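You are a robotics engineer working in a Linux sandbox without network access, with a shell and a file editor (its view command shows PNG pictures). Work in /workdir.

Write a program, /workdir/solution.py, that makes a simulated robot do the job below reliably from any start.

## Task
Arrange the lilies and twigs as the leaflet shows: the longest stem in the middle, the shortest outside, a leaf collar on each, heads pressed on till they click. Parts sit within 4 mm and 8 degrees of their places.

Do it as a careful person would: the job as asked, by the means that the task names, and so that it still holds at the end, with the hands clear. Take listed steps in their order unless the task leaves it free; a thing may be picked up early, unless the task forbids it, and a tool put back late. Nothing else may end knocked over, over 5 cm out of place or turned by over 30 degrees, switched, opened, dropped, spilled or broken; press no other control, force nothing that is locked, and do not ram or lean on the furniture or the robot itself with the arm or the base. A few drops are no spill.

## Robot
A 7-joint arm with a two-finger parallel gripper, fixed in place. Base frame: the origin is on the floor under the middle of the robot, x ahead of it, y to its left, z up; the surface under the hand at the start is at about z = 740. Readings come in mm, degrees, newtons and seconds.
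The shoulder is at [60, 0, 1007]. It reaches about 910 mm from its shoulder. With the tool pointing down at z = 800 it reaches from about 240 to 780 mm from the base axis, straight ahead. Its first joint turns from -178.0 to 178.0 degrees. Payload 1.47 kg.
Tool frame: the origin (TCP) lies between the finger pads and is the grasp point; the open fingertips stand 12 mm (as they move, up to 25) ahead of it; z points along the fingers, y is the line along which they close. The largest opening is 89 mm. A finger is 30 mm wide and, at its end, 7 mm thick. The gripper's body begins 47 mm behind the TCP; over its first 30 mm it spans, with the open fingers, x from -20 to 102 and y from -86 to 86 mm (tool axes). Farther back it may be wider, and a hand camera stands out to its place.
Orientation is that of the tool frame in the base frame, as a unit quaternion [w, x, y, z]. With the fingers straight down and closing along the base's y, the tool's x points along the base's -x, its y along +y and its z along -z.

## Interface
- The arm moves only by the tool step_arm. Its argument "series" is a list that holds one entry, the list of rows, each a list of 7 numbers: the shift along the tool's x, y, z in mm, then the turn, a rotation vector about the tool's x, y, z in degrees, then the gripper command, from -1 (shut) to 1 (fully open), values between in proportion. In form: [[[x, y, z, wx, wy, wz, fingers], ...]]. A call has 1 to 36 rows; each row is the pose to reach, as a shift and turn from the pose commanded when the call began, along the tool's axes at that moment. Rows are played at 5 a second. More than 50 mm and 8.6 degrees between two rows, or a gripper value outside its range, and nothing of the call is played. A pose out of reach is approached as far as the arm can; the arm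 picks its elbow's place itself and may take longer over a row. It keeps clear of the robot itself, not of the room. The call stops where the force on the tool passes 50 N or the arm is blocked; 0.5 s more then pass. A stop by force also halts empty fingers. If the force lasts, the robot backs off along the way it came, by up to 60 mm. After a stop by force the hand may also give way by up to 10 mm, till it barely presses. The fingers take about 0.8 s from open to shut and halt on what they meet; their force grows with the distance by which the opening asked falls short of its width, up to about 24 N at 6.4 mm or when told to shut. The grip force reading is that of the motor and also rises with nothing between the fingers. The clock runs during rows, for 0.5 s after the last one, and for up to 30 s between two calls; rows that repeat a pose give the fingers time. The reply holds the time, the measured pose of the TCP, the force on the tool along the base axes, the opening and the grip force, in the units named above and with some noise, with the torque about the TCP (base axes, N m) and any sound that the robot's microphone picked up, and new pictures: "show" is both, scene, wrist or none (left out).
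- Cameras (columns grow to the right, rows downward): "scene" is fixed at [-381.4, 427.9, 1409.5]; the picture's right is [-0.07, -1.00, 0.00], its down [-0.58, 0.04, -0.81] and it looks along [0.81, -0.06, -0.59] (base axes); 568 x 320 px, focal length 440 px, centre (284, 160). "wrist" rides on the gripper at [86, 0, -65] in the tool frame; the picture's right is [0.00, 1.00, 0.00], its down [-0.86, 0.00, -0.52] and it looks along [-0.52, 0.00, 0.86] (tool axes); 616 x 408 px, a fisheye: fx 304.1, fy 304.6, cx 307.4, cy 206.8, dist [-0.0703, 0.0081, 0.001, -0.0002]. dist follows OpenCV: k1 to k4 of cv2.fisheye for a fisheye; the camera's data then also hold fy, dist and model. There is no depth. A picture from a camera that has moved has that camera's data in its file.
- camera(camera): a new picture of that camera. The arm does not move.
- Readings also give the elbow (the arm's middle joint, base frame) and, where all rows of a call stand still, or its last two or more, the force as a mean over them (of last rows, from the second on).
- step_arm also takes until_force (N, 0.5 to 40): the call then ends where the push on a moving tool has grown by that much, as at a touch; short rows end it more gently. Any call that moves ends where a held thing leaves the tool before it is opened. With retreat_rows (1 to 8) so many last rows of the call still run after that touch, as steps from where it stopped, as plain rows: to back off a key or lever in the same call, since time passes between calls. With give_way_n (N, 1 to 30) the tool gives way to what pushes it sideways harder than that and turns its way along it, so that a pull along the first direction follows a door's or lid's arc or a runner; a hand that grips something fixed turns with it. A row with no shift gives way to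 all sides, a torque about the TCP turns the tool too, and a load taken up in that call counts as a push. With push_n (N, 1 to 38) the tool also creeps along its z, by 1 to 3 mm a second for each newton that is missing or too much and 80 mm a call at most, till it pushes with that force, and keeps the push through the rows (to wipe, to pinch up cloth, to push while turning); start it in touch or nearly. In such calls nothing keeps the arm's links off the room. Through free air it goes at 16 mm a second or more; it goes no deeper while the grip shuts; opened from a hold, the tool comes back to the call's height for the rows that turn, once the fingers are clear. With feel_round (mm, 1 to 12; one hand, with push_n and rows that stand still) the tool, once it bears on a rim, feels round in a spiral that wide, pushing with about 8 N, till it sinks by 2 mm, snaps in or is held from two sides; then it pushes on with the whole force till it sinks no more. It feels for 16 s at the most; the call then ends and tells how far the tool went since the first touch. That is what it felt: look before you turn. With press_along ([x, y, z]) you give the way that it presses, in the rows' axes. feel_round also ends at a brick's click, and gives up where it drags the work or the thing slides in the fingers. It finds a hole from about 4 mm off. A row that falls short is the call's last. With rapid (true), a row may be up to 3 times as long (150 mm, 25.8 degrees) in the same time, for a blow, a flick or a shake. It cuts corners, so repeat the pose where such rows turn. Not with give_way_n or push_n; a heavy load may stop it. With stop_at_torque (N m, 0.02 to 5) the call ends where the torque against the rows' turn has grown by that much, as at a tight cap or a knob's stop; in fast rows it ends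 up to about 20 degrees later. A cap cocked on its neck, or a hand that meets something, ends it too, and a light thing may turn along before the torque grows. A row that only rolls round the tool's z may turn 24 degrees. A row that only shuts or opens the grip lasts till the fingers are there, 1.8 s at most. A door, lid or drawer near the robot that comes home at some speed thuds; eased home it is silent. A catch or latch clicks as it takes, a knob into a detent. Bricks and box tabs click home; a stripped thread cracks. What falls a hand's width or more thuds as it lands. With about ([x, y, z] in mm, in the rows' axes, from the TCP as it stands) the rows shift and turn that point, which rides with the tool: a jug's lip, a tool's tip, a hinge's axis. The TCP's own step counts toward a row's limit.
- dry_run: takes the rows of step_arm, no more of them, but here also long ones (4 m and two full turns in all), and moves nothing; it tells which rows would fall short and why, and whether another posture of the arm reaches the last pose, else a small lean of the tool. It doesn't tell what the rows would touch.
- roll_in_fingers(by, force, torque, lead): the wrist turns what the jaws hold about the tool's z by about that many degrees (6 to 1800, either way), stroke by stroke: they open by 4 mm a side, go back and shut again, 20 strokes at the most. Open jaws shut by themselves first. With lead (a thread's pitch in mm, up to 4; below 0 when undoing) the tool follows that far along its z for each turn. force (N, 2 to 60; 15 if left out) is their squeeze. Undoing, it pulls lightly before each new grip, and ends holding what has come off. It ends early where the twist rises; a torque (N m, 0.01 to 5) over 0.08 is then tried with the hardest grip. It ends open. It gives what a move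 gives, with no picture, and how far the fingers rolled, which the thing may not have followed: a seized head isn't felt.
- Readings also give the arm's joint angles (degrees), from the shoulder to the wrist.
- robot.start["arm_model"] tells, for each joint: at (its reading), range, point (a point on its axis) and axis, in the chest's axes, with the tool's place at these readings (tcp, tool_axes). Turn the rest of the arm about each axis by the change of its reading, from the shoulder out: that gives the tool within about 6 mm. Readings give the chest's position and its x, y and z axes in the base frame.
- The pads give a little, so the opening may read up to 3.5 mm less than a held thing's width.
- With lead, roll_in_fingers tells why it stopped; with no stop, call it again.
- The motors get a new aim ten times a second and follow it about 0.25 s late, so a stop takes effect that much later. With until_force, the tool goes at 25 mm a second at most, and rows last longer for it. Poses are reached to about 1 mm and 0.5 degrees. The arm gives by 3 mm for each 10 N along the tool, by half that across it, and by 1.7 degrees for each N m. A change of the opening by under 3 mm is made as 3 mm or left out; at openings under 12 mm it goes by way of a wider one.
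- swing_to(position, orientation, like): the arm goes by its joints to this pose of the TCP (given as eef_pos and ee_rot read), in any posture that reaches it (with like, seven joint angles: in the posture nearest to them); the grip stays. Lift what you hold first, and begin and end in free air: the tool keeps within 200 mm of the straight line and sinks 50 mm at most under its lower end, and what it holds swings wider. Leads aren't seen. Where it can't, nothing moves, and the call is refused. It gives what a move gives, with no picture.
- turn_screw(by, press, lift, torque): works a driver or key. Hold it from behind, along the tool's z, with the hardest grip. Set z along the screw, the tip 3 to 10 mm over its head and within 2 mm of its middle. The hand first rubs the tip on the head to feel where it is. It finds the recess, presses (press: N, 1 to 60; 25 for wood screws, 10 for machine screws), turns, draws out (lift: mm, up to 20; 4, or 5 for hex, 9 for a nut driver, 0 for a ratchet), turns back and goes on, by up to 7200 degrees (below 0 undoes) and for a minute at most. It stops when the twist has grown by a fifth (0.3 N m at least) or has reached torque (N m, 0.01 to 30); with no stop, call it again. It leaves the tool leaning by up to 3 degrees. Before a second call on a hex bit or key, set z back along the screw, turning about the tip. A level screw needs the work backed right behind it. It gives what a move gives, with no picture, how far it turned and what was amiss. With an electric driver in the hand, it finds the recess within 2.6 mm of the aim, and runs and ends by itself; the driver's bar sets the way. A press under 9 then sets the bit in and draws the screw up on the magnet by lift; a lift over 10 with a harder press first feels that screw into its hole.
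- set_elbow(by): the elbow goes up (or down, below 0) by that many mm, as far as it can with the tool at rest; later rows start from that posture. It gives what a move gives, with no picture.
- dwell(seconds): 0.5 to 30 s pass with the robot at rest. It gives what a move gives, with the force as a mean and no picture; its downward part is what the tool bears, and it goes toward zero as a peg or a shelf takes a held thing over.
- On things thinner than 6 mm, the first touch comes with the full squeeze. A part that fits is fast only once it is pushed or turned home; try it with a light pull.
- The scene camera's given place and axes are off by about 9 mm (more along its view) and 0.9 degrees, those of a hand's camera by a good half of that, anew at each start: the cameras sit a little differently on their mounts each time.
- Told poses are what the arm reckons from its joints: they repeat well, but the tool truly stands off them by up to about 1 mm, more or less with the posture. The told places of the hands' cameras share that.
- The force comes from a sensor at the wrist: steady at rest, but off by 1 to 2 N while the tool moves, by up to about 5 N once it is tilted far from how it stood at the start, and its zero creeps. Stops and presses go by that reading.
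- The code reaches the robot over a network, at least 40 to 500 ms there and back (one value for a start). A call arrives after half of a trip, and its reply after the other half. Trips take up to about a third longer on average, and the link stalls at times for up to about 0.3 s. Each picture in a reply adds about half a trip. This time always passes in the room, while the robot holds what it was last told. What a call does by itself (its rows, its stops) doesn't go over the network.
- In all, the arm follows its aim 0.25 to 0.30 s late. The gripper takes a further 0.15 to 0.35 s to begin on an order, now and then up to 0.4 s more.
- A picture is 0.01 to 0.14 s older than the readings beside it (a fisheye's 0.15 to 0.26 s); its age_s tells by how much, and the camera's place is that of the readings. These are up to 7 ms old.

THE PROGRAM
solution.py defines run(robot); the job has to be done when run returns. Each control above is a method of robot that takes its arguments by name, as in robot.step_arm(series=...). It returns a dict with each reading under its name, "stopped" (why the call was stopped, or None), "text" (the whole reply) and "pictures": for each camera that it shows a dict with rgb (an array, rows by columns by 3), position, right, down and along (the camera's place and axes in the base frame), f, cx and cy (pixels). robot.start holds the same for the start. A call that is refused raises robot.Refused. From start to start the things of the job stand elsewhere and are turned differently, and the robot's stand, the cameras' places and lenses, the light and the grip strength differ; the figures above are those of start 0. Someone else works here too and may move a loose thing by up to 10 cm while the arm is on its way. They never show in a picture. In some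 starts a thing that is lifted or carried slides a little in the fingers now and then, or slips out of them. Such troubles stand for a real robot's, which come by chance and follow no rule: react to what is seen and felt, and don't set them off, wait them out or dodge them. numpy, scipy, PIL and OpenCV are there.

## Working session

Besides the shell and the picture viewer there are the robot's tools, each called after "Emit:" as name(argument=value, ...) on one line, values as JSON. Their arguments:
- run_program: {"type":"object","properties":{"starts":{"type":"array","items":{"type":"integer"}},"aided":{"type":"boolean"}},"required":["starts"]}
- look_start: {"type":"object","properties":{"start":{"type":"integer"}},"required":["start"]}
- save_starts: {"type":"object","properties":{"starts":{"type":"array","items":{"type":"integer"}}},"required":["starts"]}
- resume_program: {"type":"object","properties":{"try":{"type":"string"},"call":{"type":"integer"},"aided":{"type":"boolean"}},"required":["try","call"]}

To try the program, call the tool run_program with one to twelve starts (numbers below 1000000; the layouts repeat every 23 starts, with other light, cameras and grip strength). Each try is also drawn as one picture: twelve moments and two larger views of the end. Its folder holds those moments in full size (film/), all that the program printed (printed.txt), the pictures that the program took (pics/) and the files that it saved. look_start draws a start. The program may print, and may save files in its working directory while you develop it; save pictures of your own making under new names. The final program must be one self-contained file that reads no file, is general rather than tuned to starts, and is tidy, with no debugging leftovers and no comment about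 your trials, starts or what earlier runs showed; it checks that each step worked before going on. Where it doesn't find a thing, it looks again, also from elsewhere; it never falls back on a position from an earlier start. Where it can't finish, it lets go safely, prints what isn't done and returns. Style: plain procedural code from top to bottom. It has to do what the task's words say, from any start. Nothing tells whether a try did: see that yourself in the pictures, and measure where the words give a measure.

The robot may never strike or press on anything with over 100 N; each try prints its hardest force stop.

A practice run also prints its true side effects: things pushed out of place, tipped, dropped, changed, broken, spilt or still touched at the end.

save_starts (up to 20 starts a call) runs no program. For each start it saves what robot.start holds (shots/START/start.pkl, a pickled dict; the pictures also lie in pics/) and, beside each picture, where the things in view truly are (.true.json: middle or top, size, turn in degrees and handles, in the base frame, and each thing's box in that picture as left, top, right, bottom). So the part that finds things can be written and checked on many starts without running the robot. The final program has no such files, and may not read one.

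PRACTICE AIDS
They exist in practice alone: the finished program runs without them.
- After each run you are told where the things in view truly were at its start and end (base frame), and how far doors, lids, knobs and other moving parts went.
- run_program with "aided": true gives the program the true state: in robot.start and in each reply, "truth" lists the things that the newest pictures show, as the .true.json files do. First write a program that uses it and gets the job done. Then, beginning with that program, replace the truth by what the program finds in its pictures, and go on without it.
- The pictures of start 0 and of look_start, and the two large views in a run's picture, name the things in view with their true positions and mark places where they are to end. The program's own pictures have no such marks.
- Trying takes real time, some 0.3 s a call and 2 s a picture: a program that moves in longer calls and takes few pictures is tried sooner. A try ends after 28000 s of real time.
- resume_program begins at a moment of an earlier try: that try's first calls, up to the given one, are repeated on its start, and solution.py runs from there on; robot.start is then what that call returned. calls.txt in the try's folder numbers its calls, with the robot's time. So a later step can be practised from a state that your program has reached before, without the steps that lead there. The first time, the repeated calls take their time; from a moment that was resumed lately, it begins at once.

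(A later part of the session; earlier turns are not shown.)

```bash
cd /workdir; cat src/p7*.py; cat dev/hook.py; cat build.py; cat sm; cat lg
```

```text
# ---------------------------------------------------------------- taking a part

# How unsure a part's seat in the fingers is, when it is snug and when it has slid.
IN_HAND_SPREADS = {
    "twig": ((1, 0.5, 0.7, 1.5, 0.7, 5), (3, 0.7, 5, 2.5, 5, 20)),
    "collar": ((0.8, 0.3, 0.5, 0.7, 1.2, 2), (4, 0.5, 3, 2, 10, 8)),
    **dict.fromkeys(STEM_LENGTH, ((0.7, 0.3, 0.7, 0.4, 0.7, 0), (2, 0.4, 5, 0.7, 5, 0))),
    **dict.fromkeys(HEADS, ((1, 0.5, 1, 1.5, 2, 3), (4, 0.7, 4, 3, 10, 6)))}


def see_part(part, views, spread):
    """Measures a loose part afresh; one that fits badly may have been turned over or aside."""
    others = [other for other in S.parts if other is not part]
    clear = unconfused(views, part.kind, others)
    if match(shape_at(part.kind, part.pose), part.pose, clear)[1] < 0.5:
        clear = views
    pose, score = refit(part.kind, part.pose, clear, spread, 2 * spread)
    log_fit('part', part.kind, part.pose, pose, score, clear)  #D
    if score < GOOD_MATCH[part.kind] + 0.15 and part.step is None:
        known, S.parts = S.parts, others[:]
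        find_parts(views, middle_of(part), 50)
        for found in S.parts[len(others):]:
            if found.kind == part.kind and found.score > score + 0.08:
                pose, score = found.pose, found.score
                log_fit('anew', part.kind, part.pose, pose, score, clear)  #D
        S.parts = known
    latest, seen = match(shape_at(part.kind, pose), pose, clear[-1:])
    if score < FAIR_MATCH or seen > 0.25 and latest < POOR_MATCH:
        lose(part)
        raise Trouble(f"the {NAMES[part.kind]} is not where it was")
    part.pose = pose


def approach(part, grasp, places):
    """Brings the open fingers near the part, looking at it on the way; gives the grasp to use."""
    if S.order > 35:
        set_fingers(25)
    views = []
    for _ in range(6):
        travel(grasp.tool @ shift(z=-70), grasp.joints)
        if views:
            set_fingers(grasp.opening)
            views = views[:2] + [look(grasp.tool @ shift(z=-42))]
            see_part(part, views, 1)
        else:
            views = look_twice(grasp.tool @ shift(z=-70))
            check_fixtures(views)
            review(views, middle_of(part))
            if part not in S.parts:
                raise Trouble(f"the {NAMES[part.kind]} has been moved")
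            see_part(part, views, 3)
        before, grasp = grasp, plan_grasp(part, places, grasp)
        if grasp is None:
            raise Trouble(f"the {NAMES[part.kind]} cannot be taken as it lies")
        distance, angle = apart(before.tool, grasp.tool)
        if len(views) == 3 and distance < 8 and angle < 12 and grasp.width == before.width:
            return grasp
        if angle > 60:
            views = []
    raise Trouble(f"the {NAMES[part.kind]} is hard to make out")


def grip(part, grasp, places):
    """Closes the fingers on a part, with a grasp that lets it be put at one of the places."""
    part.failures += 1
    grasp = approach(part, grasp, places)
    part.tried.append(grasp.style)
    go(grasp.tool @ shift(z=-36))
    feel_toward(grasp.tool, 5)
    if apart(tool_pose(), grasp.tool)[0] > 4:
        raise Trouble(f"the fingers met something on their way to the {NAMES[part.kind]}")
    set_fingers(0)
    log('gap', S.gap, grasp.width, vec6(inv(grasp.tool) @ tool_pose()))  #D
    if abs(S.gap - grasp.width) > 2.5 + 0.08 * grasp.width:
        set_fingers(grasp.opening)
        raise Trouble(f"the fingers did not close on the {NAMES[part.kind]} as planned")
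    S.parts.remove(part)
    S.load = Record(kind=part.kind, part=part, grasp=grasp, in_hand=grasp.in_hand, failures=0)


def take(part, grasp, places):
    """Grips a part and lifts it clear."""
    grip(part, grasp, places)
    way = part.pose[:3, 2] if part.pose[2, 2] > 0.9 else UP
    height = 75 if over_fixture("stand", part.pose[None, :3, 3])[0] else 55
    if not feel_toward(pose_of(height * way) @ tool_pose(), 8, 5):
        raise Trouble(f"the {NAMES[part.kind]} caught on something")


def see_load(views):
    """Measures how the part sits in the fingers, from what these views have in common."""
    shape, before, pivot = SHAPES[S.load.kind], S.load.in_hand, S.load.grasp.pivot
    still = [Record(lens=views[0].lens, told=S.camera, maps=np.min([v.maps for v in views], 0))]
    snug, slid = IN_HAND_SPREADS[S.load.kind]
    poses = [fit(shape, before, still, snug, pivot=pivot, trust=0.004),
             fit(shape, fit(shape, before, still, slid, band=3, pivot=pivot, trust=0.004), still,
                 snug, pivot=pivot, trust=0.002)]
    scores = [match(shape, pose, still)[0] for pose in poses]
    S.load.in_hand = poses[int(scores[1] > scores[0] + 0.05)]
    log_fit('load', S.load.kind, before, S.load.in_hand, scores, views)  #D


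# ---------------------------------------------------------------- checking what is in place

def parts_in(socket):
    return [part for part in S.parts if part.step is not None and STEPS[part.step][1] == socket]


def see_stand(views):
    """Measures the stand afresh, by its sockets."""
    shape, before = SHAPES["sockets"], S.fixtures["stand"]
    poses = [fit(shape, pose, views, (1.2, 1.2, 0, 0, 0, 0.3), 10, trust=0.003)
             for pose in (before, fit(shape, before, views, (5, 5, 0, 0, 0, 1.5), 8, band=3))]
    scores = [match(shape, pose, views)[0] for pose in poses]
    S.fixtures["stand"] = poses[int(scores[1] > scores[0] + 0.05)]
    log_fit('stand', 'stand', before, S.fixtures["stand"], scores, views)  #D


def see_rod(socket, views):
    """Measures how the rod in a socket leans, with all that it carries; gives how well it shows."""
    rod = stem_in(socket)
    shape, before = sunk_shape(rod.kind), place_of(rod)
    views = unconfused(views, rod.kind, [part for part in S.parts if part is not rod])
    pose = before.copy()
    pose[:3, 3] += point_of(S.fixtures["stand"] @ SOCKETS[socket], z=14) - point_of(before, z=14)
    pose = fit(shape, pose, views, (0.7, 0.7, 0, 1.8, 1.8, 0), pivot=shift(z=14), trust=0.003)
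    score, seen = match(shape, pose, views)
    log_fit('rod%d' % socket, rod.kind, before, pose, (score, seen), views)  #D
    if score > FAIR_MATCH:
        change = inv(S.fixtures["stand"]) @ pose @ inv(rod.pose)
        for part in parts_in(socket):
            part.pose = change @ part.pose
    return score, seen


def see_placed(part, views):
    """Measures a part that is in place; gives how well it shows and how much of it is in view."""
    kind, socket, _ = STEPS[part.step]
    if kind in RODS:
        return see_rod(socket, views)
    shape, before = SHAPES[kind], place_of(part)
    views = unconfused(views, kind, [other for other in S.parts if other not in parts_in(socket)])
    pose = fit(shape, before, views, (1.2, 1.2, 2, 1.5, 1.5, 5), trust=0.002)
    score, seen = match(shape, pose, views)
    if score > FAIR_MATCH and seen > 0.25:
        part.pose = inv(S.fixtures["stand"]) @ pose
    log_fit('placed', kind, before, pose, (score, seen, *misfit(part)), views)  #D
    return score, seen


def misfit(part):
    """How much too high a collar or a head sits, and how far it is turned off its direction."""
    error, period = inv(nominal_pose(part.step)) @ place_of(part), 180 if part.kind == "collar" else 60
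    return error[2, 3], (bearing(error[:3, 0]) + period / 2) % period - period / 2


def is_askew(part):
    height, twist = misfit(part)
    return part.kind == "collar" and (height > 3.5 or abs(twist) > 5)


def confirm(part, views):
    """Makes sure that a part is in its place, in doubt by looks from the sides; else it is lost."""
    score, seen = see_placed(part, views)
    if score > GOOD_MATCH[part.kind] and seen > 0.15 and (part.kind in RODS or not is_askew(part)):
        return
    score, seen = see_placed(part, look_around(middle_of(part), 230, (-45, 45), tilt=45))
    if score < POOR_MATCH and seen > 0.15:
        for gone in parts_in(STEPS[part.step][1]) if part.kind in RODS else [part]:
            lose(gone)
        raise Trouble(f"a {NAMES[part.kind]} is not in its place")


def inspect():
    """Looks over the whole arrangement."""
    views = look_around(point_of(S.fixtures["stand"], z=120), 330, (-40, 40), tilt=35)
    check_fixtures(views)
    for part in sorted((part for part in S.parts if part.step is not None), key=lambda p: p.step):
        confirm(part, views)


# ---------------------------------------------------------------- putting a part in place

def see_place(step, views):
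    """Measures the socket or the stem that is to take the part in the fingers."""
    kind, socket, _ = STEPS[step]
    views = [blank_out(view, [piece for piece, _ in pieces_of(kind, view.tool @ S.load.in_hand)])
             for view in views]
    see_stand(views)
    if kind not in RODS:
        score, seen = see_rod(socket, views)
        if score < POOR_MATCH and seen > 0.15:
            confirm(stem_in(socket), [])
            raise Trouble("the stem was hard to see")


def plan_for_load(places):
    plan = plan_put(S.load, S.load.grasp, S.load.in_hand, places)
    if plan is None:
        raise Trouble(f"the {NAMES[S.load.kind]} cannot be put down as it is held")
    return plan


def tool_over(plan, height=0.0):
    """The tool's pose that holds the part this far over its place."""
    return pose_of(height * plan.way) @ plan.pose @ inv(S.load.in_hand)


def height_over(plan):
    return (tool_pose()[:3, 3] - tool_over(plan)[:3, 3]) @ plan.way


def line_up(step):
    """Brings the part just over its place, looking at both on the way; gives the plan."""
    plan = plan_for_load(places_for(step))
    for _ in range(3):
        travel(plan.hover, plan.joints)
        views = look_twice(plan.hover)
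        check_fixtures(views)
        see_load(views)
        see_place(step, views)
        before, plan = plan, plan_for_load(places_for(step))
        if apart(before.hover, plan.hover)[1] < 20:
            break
    travel(plan.hover, plan.joints)
    relative = inv(nominal_pose(step)) @ plan.pose
    for _ in range(3):
        near = tool_over(plan, plan.entry + 15)
        views = views[:2] + look_twice(near, 20)
        see_load(views[2:])
        see_place(step, views)
        plan.pose = nominal_pose(step) @ relative
        if apart(near, tool_over(plan, plan.entry + 15))[0] < 7:
            break
    return plan


def engage(plan):
    """Lowers the part until it has gone in, trying a little aside whenever it meets the rim."""
    aim, enough = plan.pose, min(12, 0.55 * plan.entry)
    across = unit(np.cross(plan.way, tool_pose()[:3, 1]))
    sideways = np.array([across, np.cross(plan.way, across)])
    for offset in ((0, 0), (-2, 0), (2, 0), (0, 2), (0, -2), (-4, 0), (4, 0)):
        plan.pose = pose_of(offset @ sideways) @ aim
        go(tool_over(plan, plan.entry + 7))
        free = feel_toward(tool_over(plan, -2), 4.5, 2)
        log('engage', offset, free, 'height %.1f of %.1f' % (height_over(plan), plan.entry), S.reading['force'])  #D
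        if plan.entry - height_over(plan) > enough:
            return
        go(pose_of(7 * plan.way) @ tool_pose())
    raise Trouble(f"the {NAMES[S.load.kind]} does not go in")


def press_home(plan):
    """Presses a head on until it clicks."""
    for force in (18, 26):
        if not S.clicked:
            free = feel_toward(pose_of(-(3 + 0.4 * force) * plan.way) @ tool_pose(), force, 0.4)
            log('press', free, S.clicked, 'height %.1f' % height_over(plan), S.reading['force'])  #D
    if not S.clicked:
        go(pose_of((plan.entry + 25) * plan.way) @ tool_pose(), 10)
        raise Trouble("the head did not click")


def let_go(plan, step=None):
    """Opens the fingers and draws the hand away; gives the part."""
    load, S.load = S.load, None
    part, pose = load.part, tool_pose() @ load.in_hand
    if step is not None:
        spin = bearing((inv(nominal_pose(step)) @ pose)[:3, 0])
        pose = inv(S.fixtures["stand"]) @ nominal_pose(step) @ turn(z=spin)
    part.pose, part.step = pose, step
    S.parts.append(part)
    set_fingers(load.grasp.opening)
    here = tool_pose()
    feel_toward(here @ shift(z=-65) if plan.along_tool else pose_of(65 * plan.way) @ here, 6, 5)
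    return part


def leave_in_place(plan, step):
    part = let_go(plan, step)
    views = look_twice(tool_pose())
    see_stand(views)
    if part.kind not in RODS:
        see_rod(STEPS[step][1], views)
    confirm(part, views)


def put(step):
    """Puts the part in the fingers in its place and checks it there."""
    plan = line_up(step)
    S.clicked = False
    engage(plan)
    if S.load.kind in HEADS:
        press_home(plan)
    leave_in_place(plan, step)


def straighten(collar):
    """Turns a collar to its direction and seats it, without taking it off its stem."""
    step, stand = collar.step, S.fixtures["stand"]
    pose = place_of(collar) @ shift(z=-misfit(collar)[0]) @ turn(z=-misfit(collar)[1])
    places = Record(poses=pose[None], way=pose[:3, 2], entry=np.zeros(1), cost=np.zeros(1), direct=True)
    collar.pose, collar.step = place_of(collar), None
    try:
        grasp = plan_grasp(collar, places)
        if grasp is None:
            raise Trouble("a leaf collar sits askew and cannot be reached")
        grip(collar, grasp, places)
    except Trouble:
        collar.pose, collar.step = inv(stand) @ collar.pose, step
        raise
    plan = Record(pose=pose, way=places.way, along_tool=True)
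    feel_toward(tool_over(plan, -1), 5, 2)
    leave_in_place(plan, step)


# ---------------------------------------------------------------- making parts easier to take

def set_aside():
    """Puts the part in the fingers back in the rack, or down on a free spot of the table."""
    plan = plan_for_load(spare_places(S.load.part))
    for _ in range(2):
        travel(plan.hover, plan.joints)
        views = look_twice(plan.hover, 20)
        see_load(views)
        before, plan = plan, plan_for_load(spare_places(S.load.part))
        if apart(before.hover, plan.hover)[0] < 60:
            break
    travel(plan.hover, plan.joints)
    if S.load.kind in RODS:
        engage(plan)
    else:
        go(tool_over(plan, 10))
        feel_toward(tool_over(plan, -14), 4, 2)
    part = let_go(plan)
    part.failures, part.tried = 0, []


def move_aside(part):
    """Lays a part where it is easy to take; tells whether there was a way to do so."""
    part.pose, step, part.step = place_of(part), part.step, None
    places = spare_places(part)
    grasp = plan_grasp(part, places)
    if grasp is None:
        if step is not None:
            part.pose, part.step = inv(S.fixtures["stand"]) @ part.pose, step
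        return False
    take(part, grasp, places)
    set_aside()
    return True


def free_up(parts):
    """Lays one of these parts better, if need be after moving away what hems it in."""
    for part in parts:
        if move_aside(part):
            return
    for part in parts:
        def distance(other):
            return norm((middle_of(other) - middle_of(part))[:2]) - 40 * (other.kind in RODS)
        near = [other for other in S.parts if other is not part and distance(other) < 100
                and (other.step is None or other.kind == "twig")]
        for other in sorted(near, key=distance):
            if move_aside(other) and move_aside(part):
                return
    lose(parts[0])
    raise Trouble(f"no {NAMES[parts[0].kind]} can be taken as it lies")


def in_the_way(part):
    """Whether a loose part lies on the stand, or would be hard to take once the rods stand there."""
    if part.step is not None or part.failures > 2:
        return False
    if over_fixture("stand", hull_points(part.kind, part.pose)).any():
        return True
    if next_step() > 0 or part.kind in RODS or not over_fixture("stand", middle_of(part)[None], 140)[0]:
        return False
    known = S.parts
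    S.parts = known + [Record(kind=kind, pose=SOCKETS[socket], step=step)
                       for step, (kind, socket, _) in enumerate(STEPS) if kind in RODS]
    cost = min((grasp.cost for grasp in feasible_grasps(part, direct=True)), default=np.inf)
    S.parts = known
    return cost > 90


# ---------------------------------------------------------------- the job

def fetch(step):
    """Takes a part for this step, or else makes one easier to take."""
    kind, places = STEPS[step][0], places_for(step)
    if not loose_parts(kind):
        search_table(kind)
    options = [(plan_grasp(part, places), part) for part in loose_parts(kind) if part.failures < 3]
    options = [(grasp.cost + 60 * part.failures, grasp, part) for grasp, part in options if grasp]
    if options:
        _, grasp, part = min(options, key=lambda option: option[0])
        take(part, grasp, places)
    else:
        free_up(sorted(loose_parts(kind), key=lambda part: part.failures))


def next_step():
    return min(set(range(len(STEPS) + 1)) - {part.step for part in S.parts})


def askew_collars():
    return [part for part in S.parts if part.step is not None and part.kind == "collar" and is_askew(part)]


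def advance(step):
    """Does the next thing that the job calls for; tells whether all is done."""
    if S.load and (step == len(STEPS) or S.load.kind != STEPS[step][0] or S.load.failures > 2):
        return set_aside()
    if not S.load:
        search_last_seen()
        for collar in askew_collars():
            if collar.failures < 4:
                collar.failures += 1
                return straighten(collar)
        for part in filter(in_the_way, S.parts[:]):
            if move_aside(part):
                return False
        if step == len(STEPS):
            inspect()
            return all(collar.failures >= 4 for collar in askew_collars())
        fetch(step)
    if S.load:
        put(step)
    return False


def work():
    """Goes through the leaflet's steps, beginning a step again whenever it does not work out."""
    tries, setback = np.zeros(len(STEPS) + 1, int), None
    while tries[step := next_step()] < 14:
        tries[step] += 1
        try:
            log_step(step)  #D
            if setback:
                setback = None
                back_away()
            if advance(step):
                log('tries', tries.tolist())  #D
                return
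        except (Trouble, S.robot.Refused) as trouble:
            log('TROUBLE', trouble)  #D
            setback = trouble
            if S.load:
                S.load.failures += 1
    raise Trouble(setback or "a step took too many tries")


def let_go_safely():
    """Puts down whatever is still held and takes the hand up out of the way."""
    for action in (set_aside, put_down_here):
        if S.load:
            with suppress(Trouble, S.robot.Refused):
                back_away()
                action()
    with suppress(Trouble, S.robot.Refused):
        if clearance(tool_pose()[None])[0] < 40:
            look_around(point_of(S.fixtures["stand"], z=120), 400)


def put_down_here():
    feel_toward(shift(z=S.table - tool_pose()[2, 3]) @ tool_pose(), 4, 8)
    let_go(Record(way=UP, along_tool=True))


def report():
    placed = {part.step for part in S.parts}
    for step, (kind, socket, _) in enumerate(STEPS):
        if step not in placed:
            print(f"Not done: the {NAMES[kind]} at socket {socket + 1}.")
    for collar in askew_collars():
        print(f"Not done: the leaf collar at socket {STEPS[collar.step][1] + 1} sits askew.")
    if next_step() == len(STEPS) and not askew_collars():
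        print("All twigs, stems, collars and heads are in place.")


def begin(robot):
    S.robot, S.load, S.clicked = robot, None, False
    note(robot.start)
    S.order, S.arm = FULL_GAP, arm_model(robot.start)
    S.camera, S.mount = inv(tool_pose()) @ told_eye(robot.start["pictures"]["wrist"]), np.eye(4)
    S.table, S.fixtures, S.parts, S.last_seen = 740, {}, [], []
    S.floor = S.table + 280


def run(robot):
    begin(robot)
    try:
        first_survey()
        work()
    except (Trouble, robot.Refused) as trouble:
        print(f"Giving up: {trouble}.")
    if "stand" in S.fixtures:
        let_go_safely()
    report()


# dev hook
import pickle as _pk, time as _tm
np.set_printoptions(precision=1, suppress=True, linewidth=200)
S.calls = -1; S.pics = -1; S.t0 = _tm.time()
def vec6(T): return np.r_[T[:3,3],rotation_vector(T)]
def log(*a):
    with open('log.txt','a') as f: print(*a,file=f)
def log_reply(r):
    S.calls += 1; S.pics += 'wrist' in (r.get('pictures') or {})
    h=[l for l in r['text'].splitlines() if l.startswith('heard')]
    with open('replies.txt','a') as f: print(S.calls,r['t'],r['eef_pos'],r['force'],r['finger_gap'],r.get('grasp_force'),np.round(r['joint angles']),r.get('stopped'),h,file=f)
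    if r.get('stopped') and 'force on the tool changed' not in r['stopped'] or h: log('  call',S.calls,r.get('stopped'),h)
    if r.get('truth'): S.truth=r['truth']
def log_view(v):
    v.number=S.pics; v.gap=S.gap
def _true(kind,pose):
    T=getattr(S,'truth',None)
    if not T or kind not in NAMES: return ''
    c={'twig':106.5,'collar':15.3,'white':31.5,'yellow':31.5}.get(kind) or STEM_LENGTH[kind]/2
    p=point_of(pose,z=c); T=[t for t in T if kind in t['name']]
    if not T: return ''
    t=min(T,key=lambda t:norm(p-t['centre']))
    return 'ERR %s tilt %.0f/%s yaw %.0f/%s'%(p-t['centre'],np.degrees(np.arccos(min(1,pose[2,2]))),t['tilt'],bearing(pose[:3,0]),t['yaw'])
def log_fit(tag,kind,before,after,score,views):
    world=tool_pose()@after if tag=='load' else after
    d=inv(before)@after
    if tag=='load': d=inv(S.load.grasp.pivot)@d@S.load.grasp.pivot
    log('  fit',tag,kind,'#%d p%d'%(S.calls,S.pics),'d',vec6(d),'score',' '.join('%.2f'%x for x in np.ravel(score)),_true(kind,world))
    with open('fits.pkl','ab') as f: _pk.dump(dict(tag=tag,kind=kind,call=S.calls,before=before,after=after,score=score,views=[(v.number,v.gap) for v in views],tool=tool_pose(),
        cast=S.cast,mount=S.mount,camera=S.camera,pivot=S.load.grasp.pivot if S.load else None,in_hand=S.load.in_hand if S.load else None,truth=getattr(S,'truth',None),
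        parts=[(p.kind,place_of(p),p.step) for p in S.parts],fixtures=dict(S.fixtures)),f)
def log_world():
    log('world call',S.calls,'t',S.reading['t'],'mount',np.round(vec6(S.mount),2).tolist(),'table',S.table,{k:missing(k) for k in NAMES if missing(k)},'stand',vec6(S.fixtures['stand']))
    _pk.dump((S.fixtures,[vars(p) for p in S.parts],S.outline,S.cast,S.mount,S.camera),open('world.pkl','wb'))
def log_grasps(*a): pass

def _plain(x):
    if isinstance(x,Record): return ('Record',{k:_plain(v) for k,v in vars(x).items()})
    if isinstance(x,list): return [_plain(v) for v in x]
    return x
def _rich(x):
    if isinstance(x,tuple) and len(x)==2 and isinstance(x[0],str) and x[0]=='Record': return Record(**{k:_rich(v) for k,v in x[1].items()})
    if isinstance(x,list): return [_rich(v) for v in x]
    return x
def log_step(step):
    log('=== step', step, STEPS[step:step+1], 'call', S.calls, 't %.0f real %.0f'%(S.reading['t'],_tm.time()-S.t0))
    st={k:_plain(v) for k,v in vars(S).items() if k not in ('robot','reading','truth','t0')}
    st['reading']={k:v for k,v in S.reading.items() if k in ('ee_rot','eef_pos','joint angles','finger_gap','t','stopped','force')}
    with open('states.pkl','ab') as f: _pk.dump(st,f)
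DEFAULTS={}
import glob,sys,re
src=''.join(open(f).read() for f in sorted(glob.glob('/workdir/src/p?.py')))
if len(sys.argv)>1 and sys.argv[1]=='final':
    src=''.join(l for l in src.splitlines(True) if not l.rstrip().endswith('#D'))
else:
    src+=open('/workdir/dev/hook.py').read()
    for extra in sys.argv[1:]: src+=open(extra).read()
compile(src,'solution.py','exec')
open('/workdir/solution.py','w').write(src)
print(len(src.splitlines()),'lines')
#!/bin/bash
# sm run start : one-line-per-event summary
f=$(printf "runs/%03d_start%s/log.txt" $1 $2)
awk '/^=== step/{if(l)print l; l="s"$3" #"$(NF-4)" "; next} /^TROUBLE/{l=l" !"substr($0,9,60); next} /^engage/{l=l" e"; next} /^gap/{l=l" g"$2; next} /^gone/{l=l" GONE-"$2; next} /^  found/{l=l" f"; next} /fit anew/{l=l" ANEW"; next} /^  call/{if($0!~/snap/)l=l" ["substr($0,8,90)"]"; next} /^fixture/{l=l" FIX"} /^world/{l=substr($0,1,30)} END{print l}' $f | grep -vE "^s[0-9]+ #[0-9]+  g[0-9.]+ e$"
#!/bin/bash
# lg run start [from-step [to-step]]
f=$(printf "runs/%03d_start%s/log.txt" $1 $2)
awk -v a=${3:-0} -v b=${4:-${3:-99}} 'BEGIN{s=-1} /^=== step/{s=$3} s>=a&&s<=b' $f | sed 's/array//g; s/np.float64//g; s/  */ /g; s/\[ /[/g' | cut -c1-${W:-165}
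```

```bash
cd /workdir; ./sm 21 23; ./sm 21 25; ls runs/021_start25 | head -30
```

```text
world call 26 t 71.8 mount [4.
s0 #26  g48.0
s4 #156  g6.0 e e
s5 #181  g6.0 e e
s7 #230  g6.0 e e
s8 #256  g6.0 e e
s12 #364  !the arm did not get where it was sent
s13 #405  g14.4 e e e e e e !a leaf collar is not in its place
s13 #454  f f GONE-collar f f f f f !the leaf collar has been moved
s13 #462  !the leaf collar is hard to make out
s13 #490  !the leaf collar is hard to make out
s13 #523  !there is no free way to the next place
s13 #538  !there is no free way to the next place
s13 #539  !there is no free way to the next place
s13 #540  g84.0
s14 #594  g55.9 e e
s15 #629  g55.9 e e
s16 #658  g55.9 e e
s18 #717  g49.2
s18 #744  g55.9 e e
s19 #779  !a yellow head is not in its place
s17 #872  f GONE-yellow !the yellow head has been moved
s17 #883  f f GONE-yellow !the yellow head has been moved
s17 #895  f f f f f f f !no yellow head is to be seen
s17 #923  !no yellow head is to be seen
s17 #940  !no yellow head is to be seen
s17 #957  !no yellow head is to be seen
s17 #974  f !no yellow head is to be seen
s17 #991  !no yellow head is to be seen
s17 #1008  !no yellow head is to be seen
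s17 #1025  !no yellow head is to be seen
s17 #1042  f !no yellow head is to be seen
s17 #1059  !no yellow head is to be seen
s17 #1076  !no yellow head is to be seen
world call 40 t 108.0 mount [-
s0 #40  g56.1 [52 stopped in row 5: the held thing left the tool; the commanded pose is now the measured ] !the yellow head slipped out of the fingers
s0 #52  f g34.3
s0 #78  g6.5 e e
s9 #298  g15.0 !the leaf collar cannot be put down as it is held
s9 #315  !the leaf collar cannot be put down as it is held
s9 #316  !the leaf collar cannot be put down as it is held
s9 #317 
s11 #380  g15.6 !the leaf collar cannot be put down as it is held
s11 #399  !the leaf collar cannot be put down as it is held
s11 #400  !the leaf collar cannot be put down as it is held
s11 #401 
s11 #412  g14.3 !the leaf collar cannot be put down as it is held
s11 #427  !the leaf collar cannot be put down as it is held
s11 #428  !the leaf collar cannot be put down as it is held
s11 #429 
s12 #464  g13.9 e e e e e e e !the leaf collar does not go in
s12 #509  e e e e e e e !the leaf collar does not go in
s12 #537  e e e e e e e !the leaf collar does not go in
s12 #565 
s12 #577  f f f f f f ANEW !the leaf collar cannot be taken as it lies
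s12 #580  g84.0
s13 #627  !no leaf collar can be taken as it lies
s13 #627  f f !no leaf collar can be taken as it lies
s13 #633  f f !no leaf collar can be taken as it lies
s13 #637  f f !no leaf collar can be taken as it lies
s13 #641  f f !the leaf collar cannot be taken as it lies
s13 #652  !no leaf collar can be taken as it lies
s13 #653  f f !no leaf collar can be taken as it lies
s13 #658  f f !no leaf collar can be taken as it lies
s13 #662  f f !no leaf collar can be taken as it lies
s13 #666  f f !the leaf collar cannot be taken as it lies
s13 #677  !no leaf collar can be taken as it lies
s13 #678  f f !the leaf collar cannot be taken as it lies
s13 #696  !no leaf collar can be taken as it lies
s13 #697  f f !no leaf collar can be taken as it lies
calls.txt
film
film.png
fits.pkl
log.txt
pics
printed.txt
replies.txt
solution.py
states.pkl
world.pkl
```

View /workdir/start0/pics/000_scene.png

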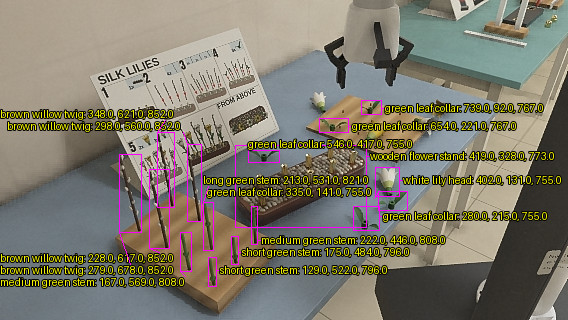

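```bash
cd /workdir; ./lg 21 25 0 0 | head -60
```

```text
=== step 0 [('twig', 5, 0)] call 40 t 108 real 92
plan yellow [743.1 266.5 754.6] n 26 (([61.5, -90. , 0. , 0. ]), 56, '48+25', ([12.7, 51.5, 15.5, 67.7, -23.5, 47.5, -145.2]))
 fit part yellow #44 p16 d [-3. -0.8 -0.5 -0.4 0.8 -1.6] score 0.75 ERR [0.3 2.2 2.3] tilt 74/73 yaw -65/-66.0
plan yellow [741.9 267.2 756.9] n 31 (([61.5, -90. , 0. , 0. ]), 56, '50+25', ([14. , 52.9, 15.2, 64.1, -24.2, 51.2, -144.5]))
 fit part yellow #47 p17 d [0.7 0.1 0.3 0. -0.3 0.7] score 0.74 ERR [0.7 2. 2. ] tilt 74/73 yaw -64/-66.0
plan yellow [742.3 267. 756.5] n 31 (([61.5, -90. , 0. , 0. ]), 56, '49+25', ([13.4, 52.3, 15.3, 65.5, -23.8, 49.8, -145. ]))
gap 56.1 56 [-0.6 -0.9 0.3 0. -0.1 0.3]
 call 52 stopped in row 5: the held thing left the tool; the commanded pose is now the measured one []
TROUBLE the yellow head slipped out of the fingers
=== step 0 [('twig', 5, 0)] call 52 t 168 real 116
 found yellow False [732.7 294.9 758. ] 0.73 [-0.8 0.6 0.2]
plan yellow [746.9 283.8 757. ] n 14 (([30, -75, 0, 0]), 32.5, '63+26', ([19. , 48.2, 1.8, 72.1, 7.5, 45.7, 58.8]))
 fit part yellow #60 p21 d [3.2 0.5 0.2 -0.3 -1.6 0.5] score 0.80 ERR [-0.7 0.7 0.8] tilt 74/74 yaw -155/-130.0
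plan yellow [745.4 282.8 755.4] n 11 (([30, -75, 0, 1]), 32.5, '65+26', ([18.5, 49.2, 1.9, 70. , 8.4, 48.2, 58.6]))
 fit part yellow #63 p22 d [-0.2 0.2 0.1 0.1 0.3 0. ] score 0.80 ERR [-0.8 0.7 1. ] tilt 75/74 yaw -155/-130.0
plan yellow [745.3 282.8 755.6] n 13 (([30, -75, 0, 1]), 32.5, '63+26', ([18.6, 49. , 1.8, 70.3, 8.1, 47.9, 58.8]))
gap 34.3 32.5 [-0.6 -0.1 -0.3 -0.1 -0.2 -0.2]
 fit load yellow #73 p24 d [-0.7 -1.3 -0.8 0.1 -0.1 -0.8] score 0.84 0.81 ERR [0.4 -1.3 0.4] tilt 73/72 yaw -34/-7.0
=== step 0 [('twig', 5, 0)] call 78 t 238 real 159
plan twig [230.7 535. 850.7] n 29 (([182., 0., 0., 0.]), 6.7, '12+3', ([71.4, 15.3, -0.1, 88.7, 1.4, 75.1, -73. ]))
plan twig [338. 480.3 850.7] n 22 (([182., 0., 0., 0.]), 6.7, '12+3', ([59.1, 14.4, -0. , 89.9, 1.2, 75.1, 85.3]))
plan twig [264.3 451.7 850.7] n 33 (([182., 0., 0., 0.]), 6.7, '12+3', ([64.8, 2.5, -0.1, 105. , 1.2, 71.9, -84.2]))
plan twig [304.8 564.7 850.7] n 24 (([182., 0., 0., 0.]), 6.7, '12+3', ([65.6, 27.2, -0.1, 71.6, 1.5, 80. , -81.1]))
 fit part twig #83 p26 d [0.5 0.6 0. -0.1 -0.4 10.3] score 0.77 ERR [1.3 1.4 0.5] tilt 1/1 yaw -67/-69.0
plan twig [231.3 535.4 850.8] n 25 (([182., 0., 0., 0.]), 6.7, '22+3', ([71.4, 16. , -0. , 87.7, 1.3, 75.8, -83.1]))
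 fit part twig #86 p27 d [0.7 0.3 -0. 0.1 -0.3 -1.7] score 0.76 ERR [1.5 1.3 0.5] tilt 1/1 yaw -69/-69.0
plan twig [231.5 535.3 850.8] n 26 (([182., 0., 0., 0.]), 6.7, '14+3', ([71.6, 16.2, -0. , 87.4, 1. , 76. , -81.2]))
gap 6.5 6.7 [0.1 0.3 0.3 -0.4 0.2 0.2]
 fit load twig #95 p29 d [-0.7 -0.7 0.2 1.5 0.1 0.2] score 0.74 0.74 ERR [-0.9 -1.3 -2.1] tilt 11/12 yaw 164/164.0
 fit stand stand #95 p29 d [-1.6 0.2 0. 0. 0. -0.2] score 0.28 0.28 
 fit load twig #98 p31 d [-0.2 -0.3 0.2 0.3 -0.2 2.2] score 0.70 0.72 ERR [-0.9 -1.4 -1.7] tilt 10/10 yaw 166/163.0
 fit stand stand #98 p31 d [-0.4 0.2 0. 0. 0. -0.1] score 0.29 0.29 
engage (0, 0) False height 25.5 of 27.5 [0.8, 0.2, -0.3]
engage (-2, 0) True height -1.5 of 27.5 [0.6, -1.0, -0.4]
 fit stand stand #107 p33 d [-0.2 0.1 0. 0. 0. -0.1] score 0.28 0.28 
 fit rod5 twig #107 p33 d [0.3 -0.5 0. -2.2 -1.8 -0. ] score 0.70 1.00 ERR [1.8 -0.1 0.4] tilt 13/13 yaw 164/162.0
```

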